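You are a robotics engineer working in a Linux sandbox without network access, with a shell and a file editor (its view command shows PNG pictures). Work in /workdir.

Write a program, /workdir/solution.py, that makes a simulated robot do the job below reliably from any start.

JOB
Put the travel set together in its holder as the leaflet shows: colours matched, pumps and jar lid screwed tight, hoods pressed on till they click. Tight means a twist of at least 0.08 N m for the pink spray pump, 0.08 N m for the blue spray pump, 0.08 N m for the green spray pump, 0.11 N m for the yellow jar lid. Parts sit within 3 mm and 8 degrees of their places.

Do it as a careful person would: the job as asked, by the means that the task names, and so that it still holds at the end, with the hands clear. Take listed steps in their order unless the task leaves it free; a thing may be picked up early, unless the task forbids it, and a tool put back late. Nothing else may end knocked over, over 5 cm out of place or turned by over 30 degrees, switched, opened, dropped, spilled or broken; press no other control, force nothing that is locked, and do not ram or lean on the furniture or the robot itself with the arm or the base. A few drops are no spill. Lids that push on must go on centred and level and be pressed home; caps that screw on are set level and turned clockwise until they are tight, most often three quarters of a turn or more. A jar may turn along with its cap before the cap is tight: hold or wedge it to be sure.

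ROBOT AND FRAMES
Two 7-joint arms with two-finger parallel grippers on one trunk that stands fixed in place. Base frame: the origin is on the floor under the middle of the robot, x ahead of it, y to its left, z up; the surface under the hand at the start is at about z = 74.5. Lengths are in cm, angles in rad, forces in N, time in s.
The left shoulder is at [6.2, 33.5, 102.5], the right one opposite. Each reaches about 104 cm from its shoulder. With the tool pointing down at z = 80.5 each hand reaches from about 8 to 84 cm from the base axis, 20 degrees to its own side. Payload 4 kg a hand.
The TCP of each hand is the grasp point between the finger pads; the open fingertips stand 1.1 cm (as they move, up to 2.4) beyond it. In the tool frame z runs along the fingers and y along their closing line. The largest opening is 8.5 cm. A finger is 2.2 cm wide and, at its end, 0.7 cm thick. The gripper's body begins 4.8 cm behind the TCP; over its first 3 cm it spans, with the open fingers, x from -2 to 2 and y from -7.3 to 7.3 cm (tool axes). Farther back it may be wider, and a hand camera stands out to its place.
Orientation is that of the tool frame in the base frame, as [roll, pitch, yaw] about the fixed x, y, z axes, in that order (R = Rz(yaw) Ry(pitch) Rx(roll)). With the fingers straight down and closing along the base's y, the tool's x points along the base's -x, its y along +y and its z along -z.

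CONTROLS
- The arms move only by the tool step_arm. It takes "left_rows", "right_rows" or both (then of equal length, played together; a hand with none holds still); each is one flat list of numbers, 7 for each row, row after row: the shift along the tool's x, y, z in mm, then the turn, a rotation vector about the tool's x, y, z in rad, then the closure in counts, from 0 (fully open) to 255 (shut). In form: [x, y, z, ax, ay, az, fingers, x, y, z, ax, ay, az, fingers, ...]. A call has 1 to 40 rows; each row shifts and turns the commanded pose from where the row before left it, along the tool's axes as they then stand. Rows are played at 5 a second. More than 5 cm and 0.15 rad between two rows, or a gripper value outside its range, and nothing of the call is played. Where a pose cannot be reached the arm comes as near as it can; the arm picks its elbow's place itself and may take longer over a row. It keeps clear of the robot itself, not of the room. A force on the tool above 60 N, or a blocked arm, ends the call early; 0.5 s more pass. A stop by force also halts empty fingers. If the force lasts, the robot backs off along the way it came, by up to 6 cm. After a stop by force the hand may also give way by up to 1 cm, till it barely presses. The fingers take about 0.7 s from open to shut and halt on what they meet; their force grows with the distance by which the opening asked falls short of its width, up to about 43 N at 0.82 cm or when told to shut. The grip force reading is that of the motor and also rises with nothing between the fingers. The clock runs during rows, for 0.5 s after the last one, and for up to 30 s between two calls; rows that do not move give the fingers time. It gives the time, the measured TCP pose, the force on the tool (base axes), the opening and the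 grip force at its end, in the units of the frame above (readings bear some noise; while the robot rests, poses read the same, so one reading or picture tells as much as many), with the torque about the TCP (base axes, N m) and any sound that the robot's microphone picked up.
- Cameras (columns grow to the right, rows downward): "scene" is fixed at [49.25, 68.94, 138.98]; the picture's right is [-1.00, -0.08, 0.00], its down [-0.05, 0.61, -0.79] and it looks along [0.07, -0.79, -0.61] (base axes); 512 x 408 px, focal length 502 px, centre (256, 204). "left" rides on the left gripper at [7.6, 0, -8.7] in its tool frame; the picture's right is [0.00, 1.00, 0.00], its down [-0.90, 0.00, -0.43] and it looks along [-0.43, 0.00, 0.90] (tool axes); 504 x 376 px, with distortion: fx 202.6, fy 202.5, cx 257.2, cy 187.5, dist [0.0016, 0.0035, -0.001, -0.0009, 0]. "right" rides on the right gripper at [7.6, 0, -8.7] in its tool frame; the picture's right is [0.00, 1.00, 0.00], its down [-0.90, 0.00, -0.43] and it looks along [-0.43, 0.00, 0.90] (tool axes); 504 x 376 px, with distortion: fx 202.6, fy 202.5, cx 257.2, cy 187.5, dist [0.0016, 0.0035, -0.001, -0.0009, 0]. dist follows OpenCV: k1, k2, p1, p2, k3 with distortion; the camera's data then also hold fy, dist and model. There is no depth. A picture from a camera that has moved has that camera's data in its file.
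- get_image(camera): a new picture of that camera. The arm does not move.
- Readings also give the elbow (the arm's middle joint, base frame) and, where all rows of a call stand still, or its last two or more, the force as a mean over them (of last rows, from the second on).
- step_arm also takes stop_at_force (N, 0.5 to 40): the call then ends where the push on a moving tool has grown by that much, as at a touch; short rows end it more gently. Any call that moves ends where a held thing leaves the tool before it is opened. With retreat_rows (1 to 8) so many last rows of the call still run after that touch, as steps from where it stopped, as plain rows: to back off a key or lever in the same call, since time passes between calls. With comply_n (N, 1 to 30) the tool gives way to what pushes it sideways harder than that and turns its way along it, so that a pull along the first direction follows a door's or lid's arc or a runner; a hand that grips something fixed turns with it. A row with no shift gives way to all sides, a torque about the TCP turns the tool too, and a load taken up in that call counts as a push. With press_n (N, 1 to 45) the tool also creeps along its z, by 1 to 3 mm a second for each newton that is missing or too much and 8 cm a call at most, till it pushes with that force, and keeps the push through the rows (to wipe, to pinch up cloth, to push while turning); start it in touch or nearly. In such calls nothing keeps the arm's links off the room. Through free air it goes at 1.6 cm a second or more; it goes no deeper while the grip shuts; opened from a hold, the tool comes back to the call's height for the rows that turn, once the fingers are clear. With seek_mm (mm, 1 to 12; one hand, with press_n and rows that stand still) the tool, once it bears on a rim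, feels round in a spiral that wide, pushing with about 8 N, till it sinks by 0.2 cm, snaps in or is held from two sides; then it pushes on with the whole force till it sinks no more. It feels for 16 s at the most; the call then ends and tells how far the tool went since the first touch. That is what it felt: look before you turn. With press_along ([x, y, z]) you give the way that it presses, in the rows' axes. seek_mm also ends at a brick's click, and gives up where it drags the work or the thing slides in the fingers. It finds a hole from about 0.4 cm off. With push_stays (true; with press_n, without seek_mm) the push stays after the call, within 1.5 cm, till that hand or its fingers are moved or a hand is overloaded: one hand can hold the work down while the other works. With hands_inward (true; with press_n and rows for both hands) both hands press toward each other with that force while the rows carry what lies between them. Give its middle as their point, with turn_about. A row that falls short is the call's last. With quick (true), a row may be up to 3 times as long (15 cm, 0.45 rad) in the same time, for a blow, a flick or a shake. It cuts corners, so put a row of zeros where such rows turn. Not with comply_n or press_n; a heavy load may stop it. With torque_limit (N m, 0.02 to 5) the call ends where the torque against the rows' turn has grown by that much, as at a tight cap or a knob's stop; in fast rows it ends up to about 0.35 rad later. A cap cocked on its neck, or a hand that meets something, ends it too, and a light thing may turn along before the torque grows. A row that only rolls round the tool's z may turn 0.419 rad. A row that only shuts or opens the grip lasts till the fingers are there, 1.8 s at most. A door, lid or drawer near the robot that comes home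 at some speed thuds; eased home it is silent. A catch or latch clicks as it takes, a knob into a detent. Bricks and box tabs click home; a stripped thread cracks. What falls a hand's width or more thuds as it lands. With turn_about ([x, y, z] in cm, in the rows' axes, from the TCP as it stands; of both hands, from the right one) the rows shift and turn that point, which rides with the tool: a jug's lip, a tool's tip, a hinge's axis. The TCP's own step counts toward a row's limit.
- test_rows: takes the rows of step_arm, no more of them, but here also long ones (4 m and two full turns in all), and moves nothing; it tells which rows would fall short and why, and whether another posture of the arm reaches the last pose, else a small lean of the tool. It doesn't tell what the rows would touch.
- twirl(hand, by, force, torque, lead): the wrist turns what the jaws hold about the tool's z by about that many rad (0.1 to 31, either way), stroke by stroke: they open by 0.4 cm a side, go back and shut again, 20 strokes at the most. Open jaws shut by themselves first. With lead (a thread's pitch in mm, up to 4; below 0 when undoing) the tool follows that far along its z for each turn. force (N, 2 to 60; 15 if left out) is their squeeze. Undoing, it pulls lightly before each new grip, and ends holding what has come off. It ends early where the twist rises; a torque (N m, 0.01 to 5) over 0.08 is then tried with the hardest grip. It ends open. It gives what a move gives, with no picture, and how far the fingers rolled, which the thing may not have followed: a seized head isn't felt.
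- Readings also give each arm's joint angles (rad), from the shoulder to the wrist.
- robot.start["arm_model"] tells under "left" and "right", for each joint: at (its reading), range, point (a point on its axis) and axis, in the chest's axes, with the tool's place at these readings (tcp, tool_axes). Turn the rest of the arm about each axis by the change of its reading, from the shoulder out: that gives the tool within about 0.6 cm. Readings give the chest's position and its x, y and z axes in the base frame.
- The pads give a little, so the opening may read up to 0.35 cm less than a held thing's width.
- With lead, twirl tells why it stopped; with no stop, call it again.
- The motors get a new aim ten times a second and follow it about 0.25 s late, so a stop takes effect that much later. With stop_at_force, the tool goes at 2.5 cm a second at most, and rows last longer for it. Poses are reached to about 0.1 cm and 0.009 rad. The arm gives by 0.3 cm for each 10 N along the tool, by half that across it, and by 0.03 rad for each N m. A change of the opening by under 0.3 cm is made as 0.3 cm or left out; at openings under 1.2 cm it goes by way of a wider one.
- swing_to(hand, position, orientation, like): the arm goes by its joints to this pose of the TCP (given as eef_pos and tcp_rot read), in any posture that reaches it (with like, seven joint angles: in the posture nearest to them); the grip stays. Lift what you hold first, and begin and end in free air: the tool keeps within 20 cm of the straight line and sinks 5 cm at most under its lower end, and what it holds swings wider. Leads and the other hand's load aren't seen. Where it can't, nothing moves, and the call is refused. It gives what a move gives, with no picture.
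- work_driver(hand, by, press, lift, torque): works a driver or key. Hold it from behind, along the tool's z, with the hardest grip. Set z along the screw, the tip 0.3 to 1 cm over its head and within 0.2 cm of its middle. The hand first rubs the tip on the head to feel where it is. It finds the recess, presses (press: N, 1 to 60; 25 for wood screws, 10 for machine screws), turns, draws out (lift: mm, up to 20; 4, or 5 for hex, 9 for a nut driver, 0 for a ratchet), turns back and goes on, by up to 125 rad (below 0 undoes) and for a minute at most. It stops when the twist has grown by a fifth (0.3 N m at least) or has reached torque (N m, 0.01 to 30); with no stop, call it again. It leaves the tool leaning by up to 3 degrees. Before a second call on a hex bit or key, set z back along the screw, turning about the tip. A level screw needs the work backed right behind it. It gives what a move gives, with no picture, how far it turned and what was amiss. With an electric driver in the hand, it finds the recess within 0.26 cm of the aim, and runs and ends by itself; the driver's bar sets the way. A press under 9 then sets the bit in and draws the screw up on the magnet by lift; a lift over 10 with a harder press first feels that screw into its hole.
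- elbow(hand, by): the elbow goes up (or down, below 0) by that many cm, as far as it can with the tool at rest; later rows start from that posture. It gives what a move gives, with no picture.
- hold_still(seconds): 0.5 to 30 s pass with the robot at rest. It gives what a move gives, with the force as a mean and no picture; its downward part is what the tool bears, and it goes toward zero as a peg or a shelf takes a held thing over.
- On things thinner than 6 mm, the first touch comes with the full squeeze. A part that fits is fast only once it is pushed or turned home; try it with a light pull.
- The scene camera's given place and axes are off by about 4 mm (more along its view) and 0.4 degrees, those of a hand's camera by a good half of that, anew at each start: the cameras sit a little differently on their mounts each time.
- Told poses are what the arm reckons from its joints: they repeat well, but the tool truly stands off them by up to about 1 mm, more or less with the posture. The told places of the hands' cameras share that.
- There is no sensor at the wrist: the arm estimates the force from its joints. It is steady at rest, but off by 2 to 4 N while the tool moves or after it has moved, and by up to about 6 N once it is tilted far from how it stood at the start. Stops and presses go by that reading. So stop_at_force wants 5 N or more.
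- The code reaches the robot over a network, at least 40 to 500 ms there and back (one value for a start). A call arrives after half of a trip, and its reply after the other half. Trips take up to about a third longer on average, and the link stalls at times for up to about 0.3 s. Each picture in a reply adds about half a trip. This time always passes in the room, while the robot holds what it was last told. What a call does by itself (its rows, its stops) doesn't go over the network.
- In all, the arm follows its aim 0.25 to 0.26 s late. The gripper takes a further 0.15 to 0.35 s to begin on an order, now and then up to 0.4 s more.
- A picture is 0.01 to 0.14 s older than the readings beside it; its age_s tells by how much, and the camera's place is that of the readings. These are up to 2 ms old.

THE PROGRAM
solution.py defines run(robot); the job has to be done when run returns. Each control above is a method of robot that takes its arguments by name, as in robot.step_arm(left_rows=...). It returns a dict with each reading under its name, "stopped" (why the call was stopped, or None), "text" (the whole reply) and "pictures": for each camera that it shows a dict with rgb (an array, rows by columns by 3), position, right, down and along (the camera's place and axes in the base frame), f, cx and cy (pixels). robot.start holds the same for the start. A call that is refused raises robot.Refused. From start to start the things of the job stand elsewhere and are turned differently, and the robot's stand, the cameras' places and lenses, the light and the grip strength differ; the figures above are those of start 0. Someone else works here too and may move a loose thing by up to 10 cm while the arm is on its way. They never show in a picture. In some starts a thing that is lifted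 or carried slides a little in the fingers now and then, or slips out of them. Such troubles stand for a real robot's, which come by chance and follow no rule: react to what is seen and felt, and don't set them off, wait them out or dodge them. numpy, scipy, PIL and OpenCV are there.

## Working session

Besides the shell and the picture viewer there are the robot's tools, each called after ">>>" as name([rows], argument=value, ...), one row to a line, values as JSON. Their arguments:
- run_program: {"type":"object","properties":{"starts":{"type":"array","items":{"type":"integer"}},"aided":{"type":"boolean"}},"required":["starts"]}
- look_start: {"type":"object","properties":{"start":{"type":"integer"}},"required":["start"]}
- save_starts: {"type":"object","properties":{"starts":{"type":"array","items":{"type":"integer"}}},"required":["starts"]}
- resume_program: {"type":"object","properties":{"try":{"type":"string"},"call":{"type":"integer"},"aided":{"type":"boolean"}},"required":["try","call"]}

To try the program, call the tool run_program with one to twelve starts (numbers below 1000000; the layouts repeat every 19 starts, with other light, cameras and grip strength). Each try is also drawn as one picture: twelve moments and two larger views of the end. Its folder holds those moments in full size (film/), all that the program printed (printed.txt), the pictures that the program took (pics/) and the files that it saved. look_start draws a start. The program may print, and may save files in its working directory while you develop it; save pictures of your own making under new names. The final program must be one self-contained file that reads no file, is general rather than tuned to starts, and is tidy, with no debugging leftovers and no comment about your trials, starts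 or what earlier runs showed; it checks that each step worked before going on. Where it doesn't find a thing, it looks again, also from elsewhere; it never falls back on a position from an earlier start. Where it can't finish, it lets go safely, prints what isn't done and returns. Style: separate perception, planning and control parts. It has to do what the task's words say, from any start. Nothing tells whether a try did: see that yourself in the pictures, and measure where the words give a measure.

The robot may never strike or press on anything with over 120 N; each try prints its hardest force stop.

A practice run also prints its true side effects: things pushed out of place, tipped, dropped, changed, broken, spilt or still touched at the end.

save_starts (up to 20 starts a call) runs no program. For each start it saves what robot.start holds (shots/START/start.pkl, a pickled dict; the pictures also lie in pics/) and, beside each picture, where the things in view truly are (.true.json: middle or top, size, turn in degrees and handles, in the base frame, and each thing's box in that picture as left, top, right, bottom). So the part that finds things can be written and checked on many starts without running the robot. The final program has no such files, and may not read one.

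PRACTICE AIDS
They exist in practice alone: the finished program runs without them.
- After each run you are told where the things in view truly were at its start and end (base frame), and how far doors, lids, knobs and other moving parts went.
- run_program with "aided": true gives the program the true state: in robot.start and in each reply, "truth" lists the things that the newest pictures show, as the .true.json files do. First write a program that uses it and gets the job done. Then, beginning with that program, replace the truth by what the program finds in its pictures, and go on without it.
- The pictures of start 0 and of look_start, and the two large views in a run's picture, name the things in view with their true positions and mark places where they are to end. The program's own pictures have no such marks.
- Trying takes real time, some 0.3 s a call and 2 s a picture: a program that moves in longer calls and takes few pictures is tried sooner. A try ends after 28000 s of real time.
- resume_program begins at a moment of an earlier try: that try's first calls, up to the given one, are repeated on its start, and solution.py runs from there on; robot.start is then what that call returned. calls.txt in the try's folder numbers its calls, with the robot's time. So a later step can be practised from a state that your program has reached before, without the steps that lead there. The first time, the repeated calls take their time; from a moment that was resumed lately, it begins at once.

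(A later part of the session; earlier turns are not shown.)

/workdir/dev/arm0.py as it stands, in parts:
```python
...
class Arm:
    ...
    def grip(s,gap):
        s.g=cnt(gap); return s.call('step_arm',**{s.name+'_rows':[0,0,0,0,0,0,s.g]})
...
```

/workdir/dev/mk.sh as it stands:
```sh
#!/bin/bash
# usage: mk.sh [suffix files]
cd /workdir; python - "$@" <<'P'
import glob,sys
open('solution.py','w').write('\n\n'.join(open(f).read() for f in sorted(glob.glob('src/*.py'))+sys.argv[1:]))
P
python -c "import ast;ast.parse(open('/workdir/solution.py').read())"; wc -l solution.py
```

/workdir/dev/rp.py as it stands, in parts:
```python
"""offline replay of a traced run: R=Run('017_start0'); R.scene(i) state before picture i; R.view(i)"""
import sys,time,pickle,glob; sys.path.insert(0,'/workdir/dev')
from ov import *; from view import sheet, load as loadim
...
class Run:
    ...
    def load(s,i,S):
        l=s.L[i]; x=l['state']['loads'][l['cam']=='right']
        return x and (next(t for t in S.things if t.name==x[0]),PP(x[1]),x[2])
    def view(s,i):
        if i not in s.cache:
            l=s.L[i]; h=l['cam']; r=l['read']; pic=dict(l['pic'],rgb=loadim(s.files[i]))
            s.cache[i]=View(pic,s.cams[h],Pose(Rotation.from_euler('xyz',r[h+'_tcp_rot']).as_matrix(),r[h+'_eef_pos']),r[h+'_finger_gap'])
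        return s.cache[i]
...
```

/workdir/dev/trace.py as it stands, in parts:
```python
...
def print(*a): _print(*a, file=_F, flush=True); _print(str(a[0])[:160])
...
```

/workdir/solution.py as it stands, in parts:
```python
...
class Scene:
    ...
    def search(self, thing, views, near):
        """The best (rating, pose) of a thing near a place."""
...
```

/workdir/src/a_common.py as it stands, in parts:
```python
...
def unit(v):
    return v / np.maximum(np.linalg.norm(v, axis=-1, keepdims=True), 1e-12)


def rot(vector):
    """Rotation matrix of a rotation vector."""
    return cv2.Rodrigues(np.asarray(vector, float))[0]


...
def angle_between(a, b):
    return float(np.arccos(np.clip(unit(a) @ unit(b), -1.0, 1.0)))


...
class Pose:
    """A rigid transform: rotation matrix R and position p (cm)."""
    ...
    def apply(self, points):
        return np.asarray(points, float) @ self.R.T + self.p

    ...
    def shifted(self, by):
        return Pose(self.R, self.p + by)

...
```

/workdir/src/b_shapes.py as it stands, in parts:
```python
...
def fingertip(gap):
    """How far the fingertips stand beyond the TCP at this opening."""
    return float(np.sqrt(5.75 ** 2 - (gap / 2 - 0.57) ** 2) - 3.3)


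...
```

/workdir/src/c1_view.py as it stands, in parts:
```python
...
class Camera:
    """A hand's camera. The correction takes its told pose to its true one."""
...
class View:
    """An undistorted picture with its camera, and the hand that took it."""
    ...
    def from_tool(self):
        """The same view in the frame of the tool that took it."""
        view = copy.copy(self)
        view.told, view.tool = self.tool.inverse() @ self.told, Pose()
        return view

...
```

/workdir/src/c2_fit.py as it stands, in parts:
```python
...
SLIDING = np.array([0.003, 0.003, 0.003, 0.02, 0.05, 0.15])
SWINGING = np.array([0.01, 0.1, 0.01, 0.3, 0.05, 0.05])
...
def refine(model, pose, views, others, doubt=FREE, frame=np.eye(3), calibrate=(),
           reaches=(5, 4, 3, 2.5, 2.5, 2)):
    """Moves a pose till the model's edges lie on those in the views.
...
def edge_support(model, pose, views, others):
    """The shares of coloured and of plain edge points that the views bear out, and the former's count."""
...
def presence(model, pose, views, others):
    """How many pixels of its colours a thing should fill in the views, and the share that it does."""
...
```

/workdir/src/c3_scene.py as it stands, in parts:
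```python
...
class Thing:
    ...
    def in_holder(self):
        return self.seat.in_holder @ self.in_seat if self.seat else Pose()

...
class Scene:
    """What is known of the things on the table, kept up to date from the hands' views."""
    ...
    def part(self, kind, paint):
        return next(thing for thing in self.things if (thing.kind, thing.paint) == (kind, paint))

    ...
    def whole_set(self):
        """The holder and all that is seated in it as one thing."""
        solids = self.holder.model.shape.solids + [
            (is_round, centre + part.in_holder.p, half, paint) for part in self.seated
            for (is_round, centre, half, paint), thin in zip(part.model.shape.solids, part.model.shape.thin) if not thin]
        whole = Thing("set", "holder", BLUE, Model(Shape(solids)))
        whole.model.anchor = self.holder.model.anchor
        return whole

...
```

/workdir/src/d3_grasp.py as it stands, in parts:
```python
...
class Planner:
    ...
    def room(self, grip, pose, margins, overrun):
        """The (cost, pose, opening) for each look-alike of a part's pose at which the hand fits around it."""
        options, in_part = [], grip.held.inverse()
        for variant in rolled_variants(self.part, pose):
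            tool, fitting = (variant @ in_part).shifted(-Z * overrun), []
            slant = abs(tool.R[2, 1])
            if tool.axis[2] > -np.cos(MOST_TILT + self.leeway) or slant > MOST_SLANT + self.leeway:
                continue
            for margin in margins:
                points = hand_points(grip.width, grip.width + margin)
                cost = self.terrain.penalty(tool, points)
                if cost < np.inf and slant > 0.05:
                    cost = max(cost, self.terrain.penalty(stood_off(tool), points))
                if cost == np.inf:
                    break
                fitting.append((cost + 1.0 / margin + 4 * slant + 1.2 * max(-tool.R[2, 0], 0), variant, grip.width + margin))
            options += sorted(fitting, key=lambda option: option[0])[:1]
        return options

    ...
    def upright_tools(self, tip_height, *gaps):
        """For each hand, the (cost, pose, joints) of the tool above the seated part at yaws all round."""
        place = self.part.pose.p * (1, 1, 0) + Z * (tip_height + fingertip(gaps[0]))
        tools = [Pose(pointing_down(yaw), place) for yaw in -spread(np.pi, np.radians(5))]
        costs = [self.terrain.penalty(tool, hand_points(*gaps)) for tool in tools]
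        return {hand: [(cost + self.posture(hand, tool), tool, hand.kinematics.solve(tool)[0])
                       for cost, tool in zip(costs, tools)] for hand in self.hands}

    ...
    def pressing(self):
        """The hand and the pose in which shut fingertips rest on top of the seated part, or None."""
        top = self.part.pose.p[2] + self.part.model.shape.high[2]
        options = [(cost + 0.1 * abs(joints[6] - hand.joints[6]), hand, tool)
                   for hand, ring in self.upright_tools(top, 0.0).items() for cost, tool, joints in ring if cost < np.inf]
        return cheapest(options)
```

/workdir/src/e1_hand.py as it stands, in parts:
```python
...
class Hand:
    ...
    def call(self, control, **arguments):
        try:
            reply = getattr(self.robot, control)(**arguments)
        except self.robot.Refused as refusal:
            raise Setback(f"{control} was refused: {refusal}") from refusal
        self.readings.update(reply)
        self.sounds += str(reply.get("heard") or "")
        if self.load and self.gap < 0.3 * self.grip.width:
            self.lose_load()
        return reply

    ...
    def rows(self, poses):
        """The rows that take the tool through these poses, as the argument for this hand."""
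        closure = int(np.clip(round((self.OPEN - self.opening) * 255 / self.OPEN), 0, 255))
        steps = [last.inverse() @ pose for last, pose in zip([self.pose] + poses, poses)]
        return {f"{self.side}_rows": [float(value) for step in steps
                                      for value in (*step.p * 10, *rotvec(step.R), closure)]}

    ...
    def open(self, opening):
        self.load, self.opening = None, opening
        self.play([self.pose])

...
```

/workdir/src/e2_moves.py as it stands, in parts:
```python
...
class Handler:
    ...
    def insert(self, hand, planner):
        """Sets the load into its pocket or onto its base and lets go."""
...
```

```bash
cd /workdir && cat > dev/ih2.py <<'E'
import sys; sys.path.insert(0,'/workdir/dev')
from rp import *
def loadih():
    D=pickle.load(open('/workdir/tmp/inhand2.pkl','rb')); S=Scene()
    for d in D:
        d['part']=next(t for t in S.things if t.name==d['name']); d['held']=Pose(*d['held']); d['tool']=Pose(*d['tool']); d['earlier']=Pose(*d['earlier'])
    return S,D
def mkview(d):
    v=View.__new__(View); v.told=Pose(*d['told']); v.camera=Camera(); v.tool=d['tool']; v.lens=d['lens']; v.size=d['size']
    v.rgb=cv2.imdecode(d['rgb'],-1); v.paints=cv2.imdecode(d['paints'],-1); return v
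def err(d,held):
    if d['true'] is None or held is None: return None
    return np.round(((d['tool']@held).apply(d['part'].model.shape.middle)-d['true'])*10).astype(int)
E
cat > tmp/t1.py <<'E'
import sys; sys.path.insert(0,'/workdir/dev')
from ih2 import *
S,D=loadih(); rows=[]
for k,d in enumerate(D):
    v=mkview(d).from_tool(); m=d['part'].model
    ex,sh=presence(m,d['held'],[v],[]); co,pl,n=edge_support(m,d['held'],[v],[])
    e=err(d,d['held']); rows.append((k,ex,sh,co,pl,None if e is None else np.linalg.norm(e)))
    if sh<0.8 or (e is not None and np.linalg.norm(e)>3.9): print(k,d['run'],d['n'],d['name'],'px %.0f share %.2f col %.2f pl %.2f'%(ex,sh,co,pl),e,d['tilt'])
print(sum(r[5] is not None for r in rows))
E
python tmp/t1.py
```

```text
9 020_start10 221 yellow jar px 308 share 0.66 col 0.11 pl 0.29 [1 1 6] 0
46 020_start17 226 yellow jar px 332 share 0.79 col 0.13 pl 0.48 [ 2 -1  1] 1
53 020_start17 433 blue pump px 20 share 0.00 col 0.00 pl 0.10 [1 0 2] 116
54 020_start17 436 blue pump px 0 share 0.00 col 0.00 pl 0.22 [1 0 2] 87
55 020_start17 462 blue pump px 417 share 0.52 col 0.16 pl 0.62 [-1  0 -1] 90
56 020_start17 465 blue pump px 487 share 0.66 col 0.52 pl 0.48 [ 1 -1  1] 0
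57 020_start17 468 blue pump px 545 share 0.89 col 0.55 pl 0.59 [ 1 -1 -4] 0
58 020_start17 470 blue pump px 485 share 0.93 col 0.57 pl 0.63 [ 0 -1 -4] 0
59 020_start17 479 blue pump px 391 share 0.68 col 0.30 pl 0.58 [ 4 -1  0] 90
60 020_start17 514 green pump px 440 share 0.64 col 0.47 pl 0.57 [ 0 -1  0] 90
61 020_start17 517 green pump px 588 share 0.80 col 0.20 pl 0.47 [ 0 -1 -1] 0
66 020_start17 571 blue bottle px 248 share 0.76 col 0.52 pl 0.31 [ 0  0 -1] 1
82 020_start2 97 pink bottle px 1557 share 0.66 col 0.63 pl 0.35 [ 1 -1  1] 90
88 020_start2 181 green bottle px 438 share 0.86 col 0.27 pl 0.33 [ 0 -1  6] 1
162 020_start6 700 green pump px 0 share 0.00 col 0.00 pl 0.00 [ 0 -1  0] 90
202 020_start7 718 blue pump px 401 share 0.57 col 0.42 pl 0.62 [-1 -1  0] 90
255 020_start9 137 blue bottle px 0 share 0.00 col 0.00 pl 0.64 [1 0 0] 90
256 020_start9 140 blue bottle px 0 share 0.00 col 0.00 pl 0.34 [-1  0 -1] 1
257 020_start9 142 blue bottle px 0 share 0.00 col 0.00 pl 0.32 [ 0  0 -1] 1
258 020_start9 180 green bottle px 1204 share 0.67 col 0.28 pl 0.41 [ 1 -1  0] 90
263 020_start9 227 yellow jar px 306 share 0.68 col 0.17 pl 0.29 [-1 -1  0] 1
304 023_start11 228 yellow jar px 339 share 0.66 col 0.05 pl 0.43 [1 0 0] 0
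344 023_start12 319 pink pump px 835 share 0.81 col 0.03 pl 0.06 [-4  4 -4] 9
345 023_start12 321 pink pump px 921 share 0.81 col 0.00 pl 0.15 [-4  2 -5] 9
346 023_start12 379 pink pump px 789 share 1.00 col 0.20 pl 0.26 [ 0 -1 -4] 99
347 023_start12 414 blue pump px 19 share 1.00 col 0.00 pl 0.00 [1 0 7] 101
348 023_start12 417 blue pump px 32 share 0.60 col 0.00 pl 0.00 [1 1 7] 101
402 023_start14 137 blue bottle px 104 share 0.66 col 0.24 pl 0.52 [-1  2  0] 90
403 023_start14 140 blue bottle px 68 share 0.00 col 0.00 pl 0.33 [ 0  1 -1] 0
404 023_start14 142 blue bottle px 67 share 0.00 col 0.00 pl 0.43 [ 0  1 -1] 0
412 023_start14 268 pink pump px 329 share 0.79 col 0.53 pl 0.73 [0 0 0] 90
416 023_start14 399 blue pump px 0 share 0.00 col 0.00 pl 0.00 [-1  0  0] 90
417 023_start14 402 blue pump px 0 share 0.00 col 0.00 pl 0.00 [0 0 0] 89
456 023_start15 471 green pump px 0 share 0.00 col 0.00 pl 0.00 [ 2 -1  5] 96
457 023_start15 474 green pump px 0 share 0.00 col 0.00 pl 0.00 [1 1 4] 96
463 023_start15 612 blue pump px 603 share 1.00 col 0.67 pl 0.71 [ 0  0 -4] 1
526 023_start17 331 blue pump px 0 share 0.00 col 0.00 pl 0.00 [0 0 0] 117
527 023_start17 334 blue pump px 0 share 0.00 col 0.00 pl 0.05 [0 0 0] 90
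531 023_start17 460 green pump px 300 share 0.44 col 0.41 pl 0.60 [0 0 1] 90
532 023_start17 463 green pump px 398 share 0.48 col 0.42 pl 0.52 [ 0 -1  0] 0
533 023_start17 465 green pump px 395 share 0.48 col 0.26 pl 0.52 [ 0 -1  0] 0
551 023_start18 97 pink bottle px 0 share 0.00 col 0.53 pl 0.45 [ 0  0 -1] 1
552 023_start18 100 pink bottle px 0 share 0.00 col 0.61 pl 0.72 [ 1  1 -1] 0
553 023_start18 102 pink bottle px 0 share 0.00 col 0.46 pl 0.69 [ 1  1 -1] 1
556 023_start18 147 blue bottle px 1160 share 1.00 col 0.48 pl 0.67 [-3 -5 -1] 1
557 023_start18 149 blue bottle px 1157 share 1.00 col 0.34 pl 0.59 [-2 -4 -1] 1
564 023_start18 284 pink pump px 439 share 0.78 col 0.22 pl 0.41 [ 1  0 -1] 75
565 023_start18 287 pink pump px 602 share 0.68 col 0.20 pl 0.40 [1 1 0] 2
566 023_start18 289 pink pump px 572 share 0.73 col 0.24 pl 0.42 [1 1 0] 2
608 023_start19 399 blue pump px 0 share 0.00 col 0.00 pl 0.00 [-1  0  0] 90
609 023_start19 402 blue pump px 0 share 0.00 col 0.00 pl 0.00 [1 0 0] 90
629 023_start19 858 yellow lid px 2679 share 0.79 col 0.38 pl 0.56 [0 1 0] 1
681 023_start22 292 yellow jar px 318 share 0.66 col 0.15 pl 0.32 [-1  0  6] 0
707 023_start22 857 green hood px 934 share 0.68 col 0.04 pl 0.15 [ 6  2 19] 3
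708 023_start22 862 green hood px 882 share 0.71 col 0.14 pl 0.13 [ 1 -6 19] 2
718 023_start8 127 pink bottle px 0 share 0.00 col 0.00 pl 0.39 [-1  3 -1] 2
719 023_start8 129 pink bottle px 0 share 0.00 col 0.05 pl 0.38 [-2  3 -2] 2
721 023_start8 180 blue bottle px 153 share 0.04 col 0.04 pl 0.37 [-1  0  0] 0
722 023_start8 182 blue bottle px 155 share 0.16 col 0.08 pl 0.67 [0 1 0] 0
742 023_start8 643 green pump px 493 share 0.61 col 0.38 pl 0.76 [0 0 2] 90
743 023_start8 646 green pump px 605 share 0.74 col 0.24 pl 0.40 [-1  1  1] 1
761
```

```bash
cd /workdir && cat > tmp/t2.py <<'E'
import sys; sys.path.insert(0,'/workdir/dev')
from ih2 import *
S,D=loadih()
for k in (707,708,344,345):
    d=D[k]; part,held=d['part'],d['held']; view=mkview(d); model=part.model; views=[view.from_tool()]; near=held.apply(model.anchor)
    def rated(pose, doubt, way):
        pose = refine(model, pose, views, [], doubt, np.column_stack([np.cross(Y, way), Y, way]), reaches=(3, 2.5, 2))
        coloured, plain, _ = edge_support(model, pose, views, [])
        share = presence(model, pose, views, [])[1]
        return coloured + plain + 2 * share - 0.4 * np.linalg.norm(pose.apply(model.anchor) - near), coloured, plain, share, pose
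    down=unit(-view.tool.R[2]*(1,0,1))
    print(k,d['name'],held.p,down)
    for by in np.arange(0,2.5,0.3):
        r=rated(held.shifted(down*by),SLIDING,down); print('  %.1f'%by,np.round(r[:4],2),err(d,r[4]))
    for ang in (-0.25,-0.15,0.15,0.25):
        pin=Z*fingertip(d['w'])-0.5*Z
        P=Pose(rot(Y*ang),pin-rot(Y*ang)@pin)@held
        r=rated(P,SWINGING,down); print('  sw %.2f'%ang,np.round(r[:4],2),err(d,r[4]),np.degrees(angle_between((d['tool']@r[4]).axis,Z)).round())
E
python tmp/t2.py
```

```text
707 green hood [-0.02  0.    2.86] [ 0. -0.  1.]
  0.0 [1.55 0.06 0.14 0.68] [ 6  2 18]
  0.3 [1.79 0.29 0.21 0.72] [ 6  2 14]
  0.6 [1.9  0.34 0.12 0.83] [ 6  2 13]
  0.9 [1.83 0.08 0.44 0.83] [ 6  2 10]
  1.2 [1.68 0.29 0.08 0.89] [6 2 7]
  1.5 [1.43 0.07 0.1  0.91] [6 2 4]
  1.8 [1.15 0.02 0.12 0.87] [6 2 0]
  2.1 [1.09 0.07 0.19 0.84] [ 6  2 -3]
  2.4 [0.84 0.04 0.18 0.79] [ 6  2 -5]
  sw -0.25 [1.76 0.02 0.45 0.67] [ 7  2 18] 13.0
  sw -0.15 [1.61 0.07 0.19 0.71] [ 7  2 19] 6.0
  sw 0.15 [1.89 0.23 0.25 0.71] [ 6  2 18] 9.0
  sw 0.25 [1.97 0.18 0.3  0.75] [ 6  2 18] 15.0
708 green hood [-0.02  0.    2.86] [-0.  0.  1.]
  0.0 [1.97 0.27 0.21 0.77] [ 1 -7 17]
  0.3 [1.98 0.36 0.15 0.79] [ 1 -6 16]
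  0.6 [1.87 0.23 0.2  0.82] [ 1 -6 13]
  0.9 [1.6  0.27 0.05 0.84] [ 1 -7  8]
  1.2 [1.65 0.29 0.05 0.87] [ 1 -6  8]
  1.5 [1.09 0.01 0.04 0.81] [ 1 -6  4]
  1.8 [1.11 0.03 0.15 0.82] [ 1 -6  0]
  2.1 [0.88 0.04 0.14 0.77] [ 1 -6 -3]
  2.4 [0.69 0.04 0.17 0.72] [ 1 -6 -5]
  sw -0.25 [1.91 0.23 0.2  0.78] [ 1 -8 18] 9.0
  sw -0.15 [2.34 0.37 0.47 0.79] [ 1 -9 18] 6.0
  sw 0.15 [1.83 0.33 0.06 0.73] [ 1 -7 18] 9.0
  sw 0.25 [1.89 0.32 0.11 0.73] [ 1 -6 18] 16.0
344 pink pump [0.9  0.   2.42] [ 0.87 -0.    0.49]
  0.0 [1.96 0.08 0.08 0.92] [-4  4 -3]
  0.3 [1.29 0.01 0.05 0.68] [-4  4 -7]
  0.6 [0.85 0.   0.06 0.52] [ -4   4 -10]
  0.9 [0.46 0.   0.2  0.31] [ -4   4 -13]
  1.2 [0.16 0.   0.19 0.22] [ -4   4 -16]
  1.5 [-0.26  0.    0.1   0.11] [ -4   4 -19]
  1.8 [-0.55  0.03  0.13  0.  ] [ -4   4 -21]
  2.1 [-0.72  0.    0.13  0.  ] [ -4   4 -25]
  2.4 [-0.8   0.    0.15  0.  ] [ -4   4 -28]
  sw -0.25 [1.54 0.   0.08 0.73] [-9  6 -3] 14.0
  sw -0.15 [1.53 0.01 0.07 0.73] [-7  6 -4] 9.0
  sw 0.15 [1.99 0.07 0.14 0.91] [ 1  1 -3] 11.0
  sw 0.25 [1.97 0.05 0.14 0.91] [ 2  1 -3] 13.0
345 pink pump [0.9  0.   2.42] [0.87 0.   0.5 ]
  0.0 [2.25 0.   0.55 0.87] [-4  1 -5]
  0.3 [1.79 0.01 0.56 0.68] [-4  1 -8]
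  0.6 [1.36 0.   0.54 0.53] [ -4   1 -11]
  0.9 [1.   0.   0.69 0.33] [ -4   1 -14]
  1.2 [0.59 0.   0.63 0.22] [ -4   1 -17]
  1.5 [0.07 0.   0.47 0.1 ] [ -4   1 -20]
  1.8 [-0.11  0.09  0.48  0.  ] [ -4   1 -22]
  2.1 [-0.45  0.    0.4   0.  ] [ -4   1 -26]
  2.4 [-0.59  0.    0.37  0.  ] [ -4   1 -29]
  sw -0.25 [1.93 0.   0.5  0.73] [-10   4  -4] 15.0
  sw -0.15 [1.93 0.   0.5  0.73] [-8  3 -5] 9.0
  sw 0.15 [2.37 0.01 0.56 0.92] [ 0 -1 -4] 11.0
  sw 0.25 [2.38 0.   0.58 0.92] [ 0 -1 -4] 13.0
```

```bash
cd /workdir && python - <<'E'
import re
p='src/e1_hand.py'; s=open(p).read()
s=s.replace('''        if self.load and self.gap < 0.3 * self.grip.width:
''','''        if self.load and (self.gap < 0.3 * self.grip.width or "left the tool" in str(reply.get("stopped"))):
''')
open(p,'w').write(s)
E
dev/mk.sh; awk 'length>118 {print FILENAME": "FNR": "length}' src/*.py; python -m pyflakes solution.py 2>&1 | head; python - <<'E'
import ast,re,collections
s=open('/workdir/solution.py').read(); t=ast.parse(s)
names=collections.Counter(re.findall(r'[A-Za-z_]\w*',s))
print([n for n,c in names.items() if c==1 and re.search(r'(def|class) %s\b|^\s*%s\s*[=,:]|self\.%s\s*[=,]'%(n,n,n),s,re.M)])
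E
head -20 solution.py; grep -n "stopped" runs/023_start8/printed.txt | head -3
```

```text
2245 solution.py
src/c3_scene.py: 382: 121
src/c3_scene.py: 446: 122
src/c3_scene.py: 449: 119
src/d2_space.py: 119: 120
src/d2_space.py: 120: 120
src/d3_grasp.py: 58: 119
src/d3_grasp.py: 126: 125
src/d3_grasp.py: 245: 122
src/e2_moves.py: 217: 120
src/f_job.py: 29: 119
python3.13: No module named pyflakes
['__matmul__', '__call__', 'orientation', 'finally', 'run']
import copy
import functools
import itertools
from dataclasses import dataclass

import cv2
import numpy as np
from scipy.spatial.transform import Rotation

X, Y, Z = np.eye(3)


def unit(v):
    return v / np.maximum(np.linalg.norm(v, axis=-1, keepdims=True), 1e-12)


def rot(vector):
    """Rotation matrix of a rotation vector."""
    return cv2.Rodrigues(np.asarray(vector, float))[0]
```

```bash
cd /workdir && python - <<'E'
def sub(p,a,b):
    s=open(p).read(); assert s.count(a)==1,(p,a); open(p,'w').write(s.replace(a,b))
sub('src/a_common.py','import copy\n','''"""Puts a travel set together in its holder with a two-armed robot.

The parts go in the leaflet's order: bottles, jar, pumps, hoods, lid. Each is found with the hands'
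cameras, taken in a grip that also fits its place, felt into that place, fastened and looked at again.

Perception  View, Model, refine, Scene: fit known shapes to the pictures and keep track of the things.
Planning    Kinematics, Terrain, Planner: choose hands, grips, routes and strokes.
Control     Hand, Handler: move the arms, checking each step by sight, touch and sound.
Job         The order of the steps, and taking the work up again after a setback.

Lengths are in cm, angles in rad, forces in N and torques in N m.
"""

import copy
''')
sub('src/a_common.py','''X, Y, Z = np.eye(3)
''','''# ======================================================================== geometry

X, Y, Z = np.eye(3)
''')
sub('src/c3_scene.py','''        solids = self.holder.model.shape.solids + [
            (is_round, centre + part.in_holder.p, half, paint) for part in self.seated
            for (is_round, centre, half, paint), thin in zip(part.model.shape.solids, part.model.shape.thin) if not thin]
''','''        solids = list(self.holder.model.shape.solids)
        for part in self.seated:
            shape = part.model.shape
            solids += [(is_round, centre + part.in_holder.p, half, paint)
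                       for is_round, centre, half, paint in itertools.compress(shape.solids, ~shape.thin)]
''')
sub('src/c3_scene.py','''            pose = refine(model, pose, views, [], doubt, np.column_stack([np.cross(Y, way), Y, way]), reaches=(3, 2.5, 2))
''','''            frame = np.column_stack([np.cross(Y, way), Y, way])
            pose = refine(model, pose, views, [], doubt, frame, reaches=(3, 2.5, 2))
''')
sub('src/d3_grasp.py','''                fitting.append((cost + 1.0 / margin + 4 * slant + 1.2 * max(-tool.R[2, 0], 0), variant, grip.width + margin))
''','''                cost += 1.0 / margin + 4 * slant + 1.2 * max(-tool.R[2, 0], 0)
                fitting.append((cost, variant, grip.width + margin))
''')
sub('src/d3_grasp.py','''                   for hand, ring in self.upright_tools(top, 0.0).items() for cost, tool, joints in ring if cost < np.inf]
''','''                   for hand, ring in self.upright_tools(top, 0.0).items()
                   for cost, tool, joints in ring if cost < np.inf]
''')
E
dev/mk.sh dev/trace.py; cp solution.py tmp/sol_before027.py; for s in 101 102 103 104 105 106 107 108 109 110 111 112 113 114 115 116 117 118 119; do echo -n "$s:$((s%19)) "; done
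```

```text
2352 solution.py
101:6 102:7 103:8 104:9 105:10 106:11 107:12 108:13 109:14 110:15 111:16 112:17 113:18 114:0 115:1 116:2 117:3 118:4 119:5 
```

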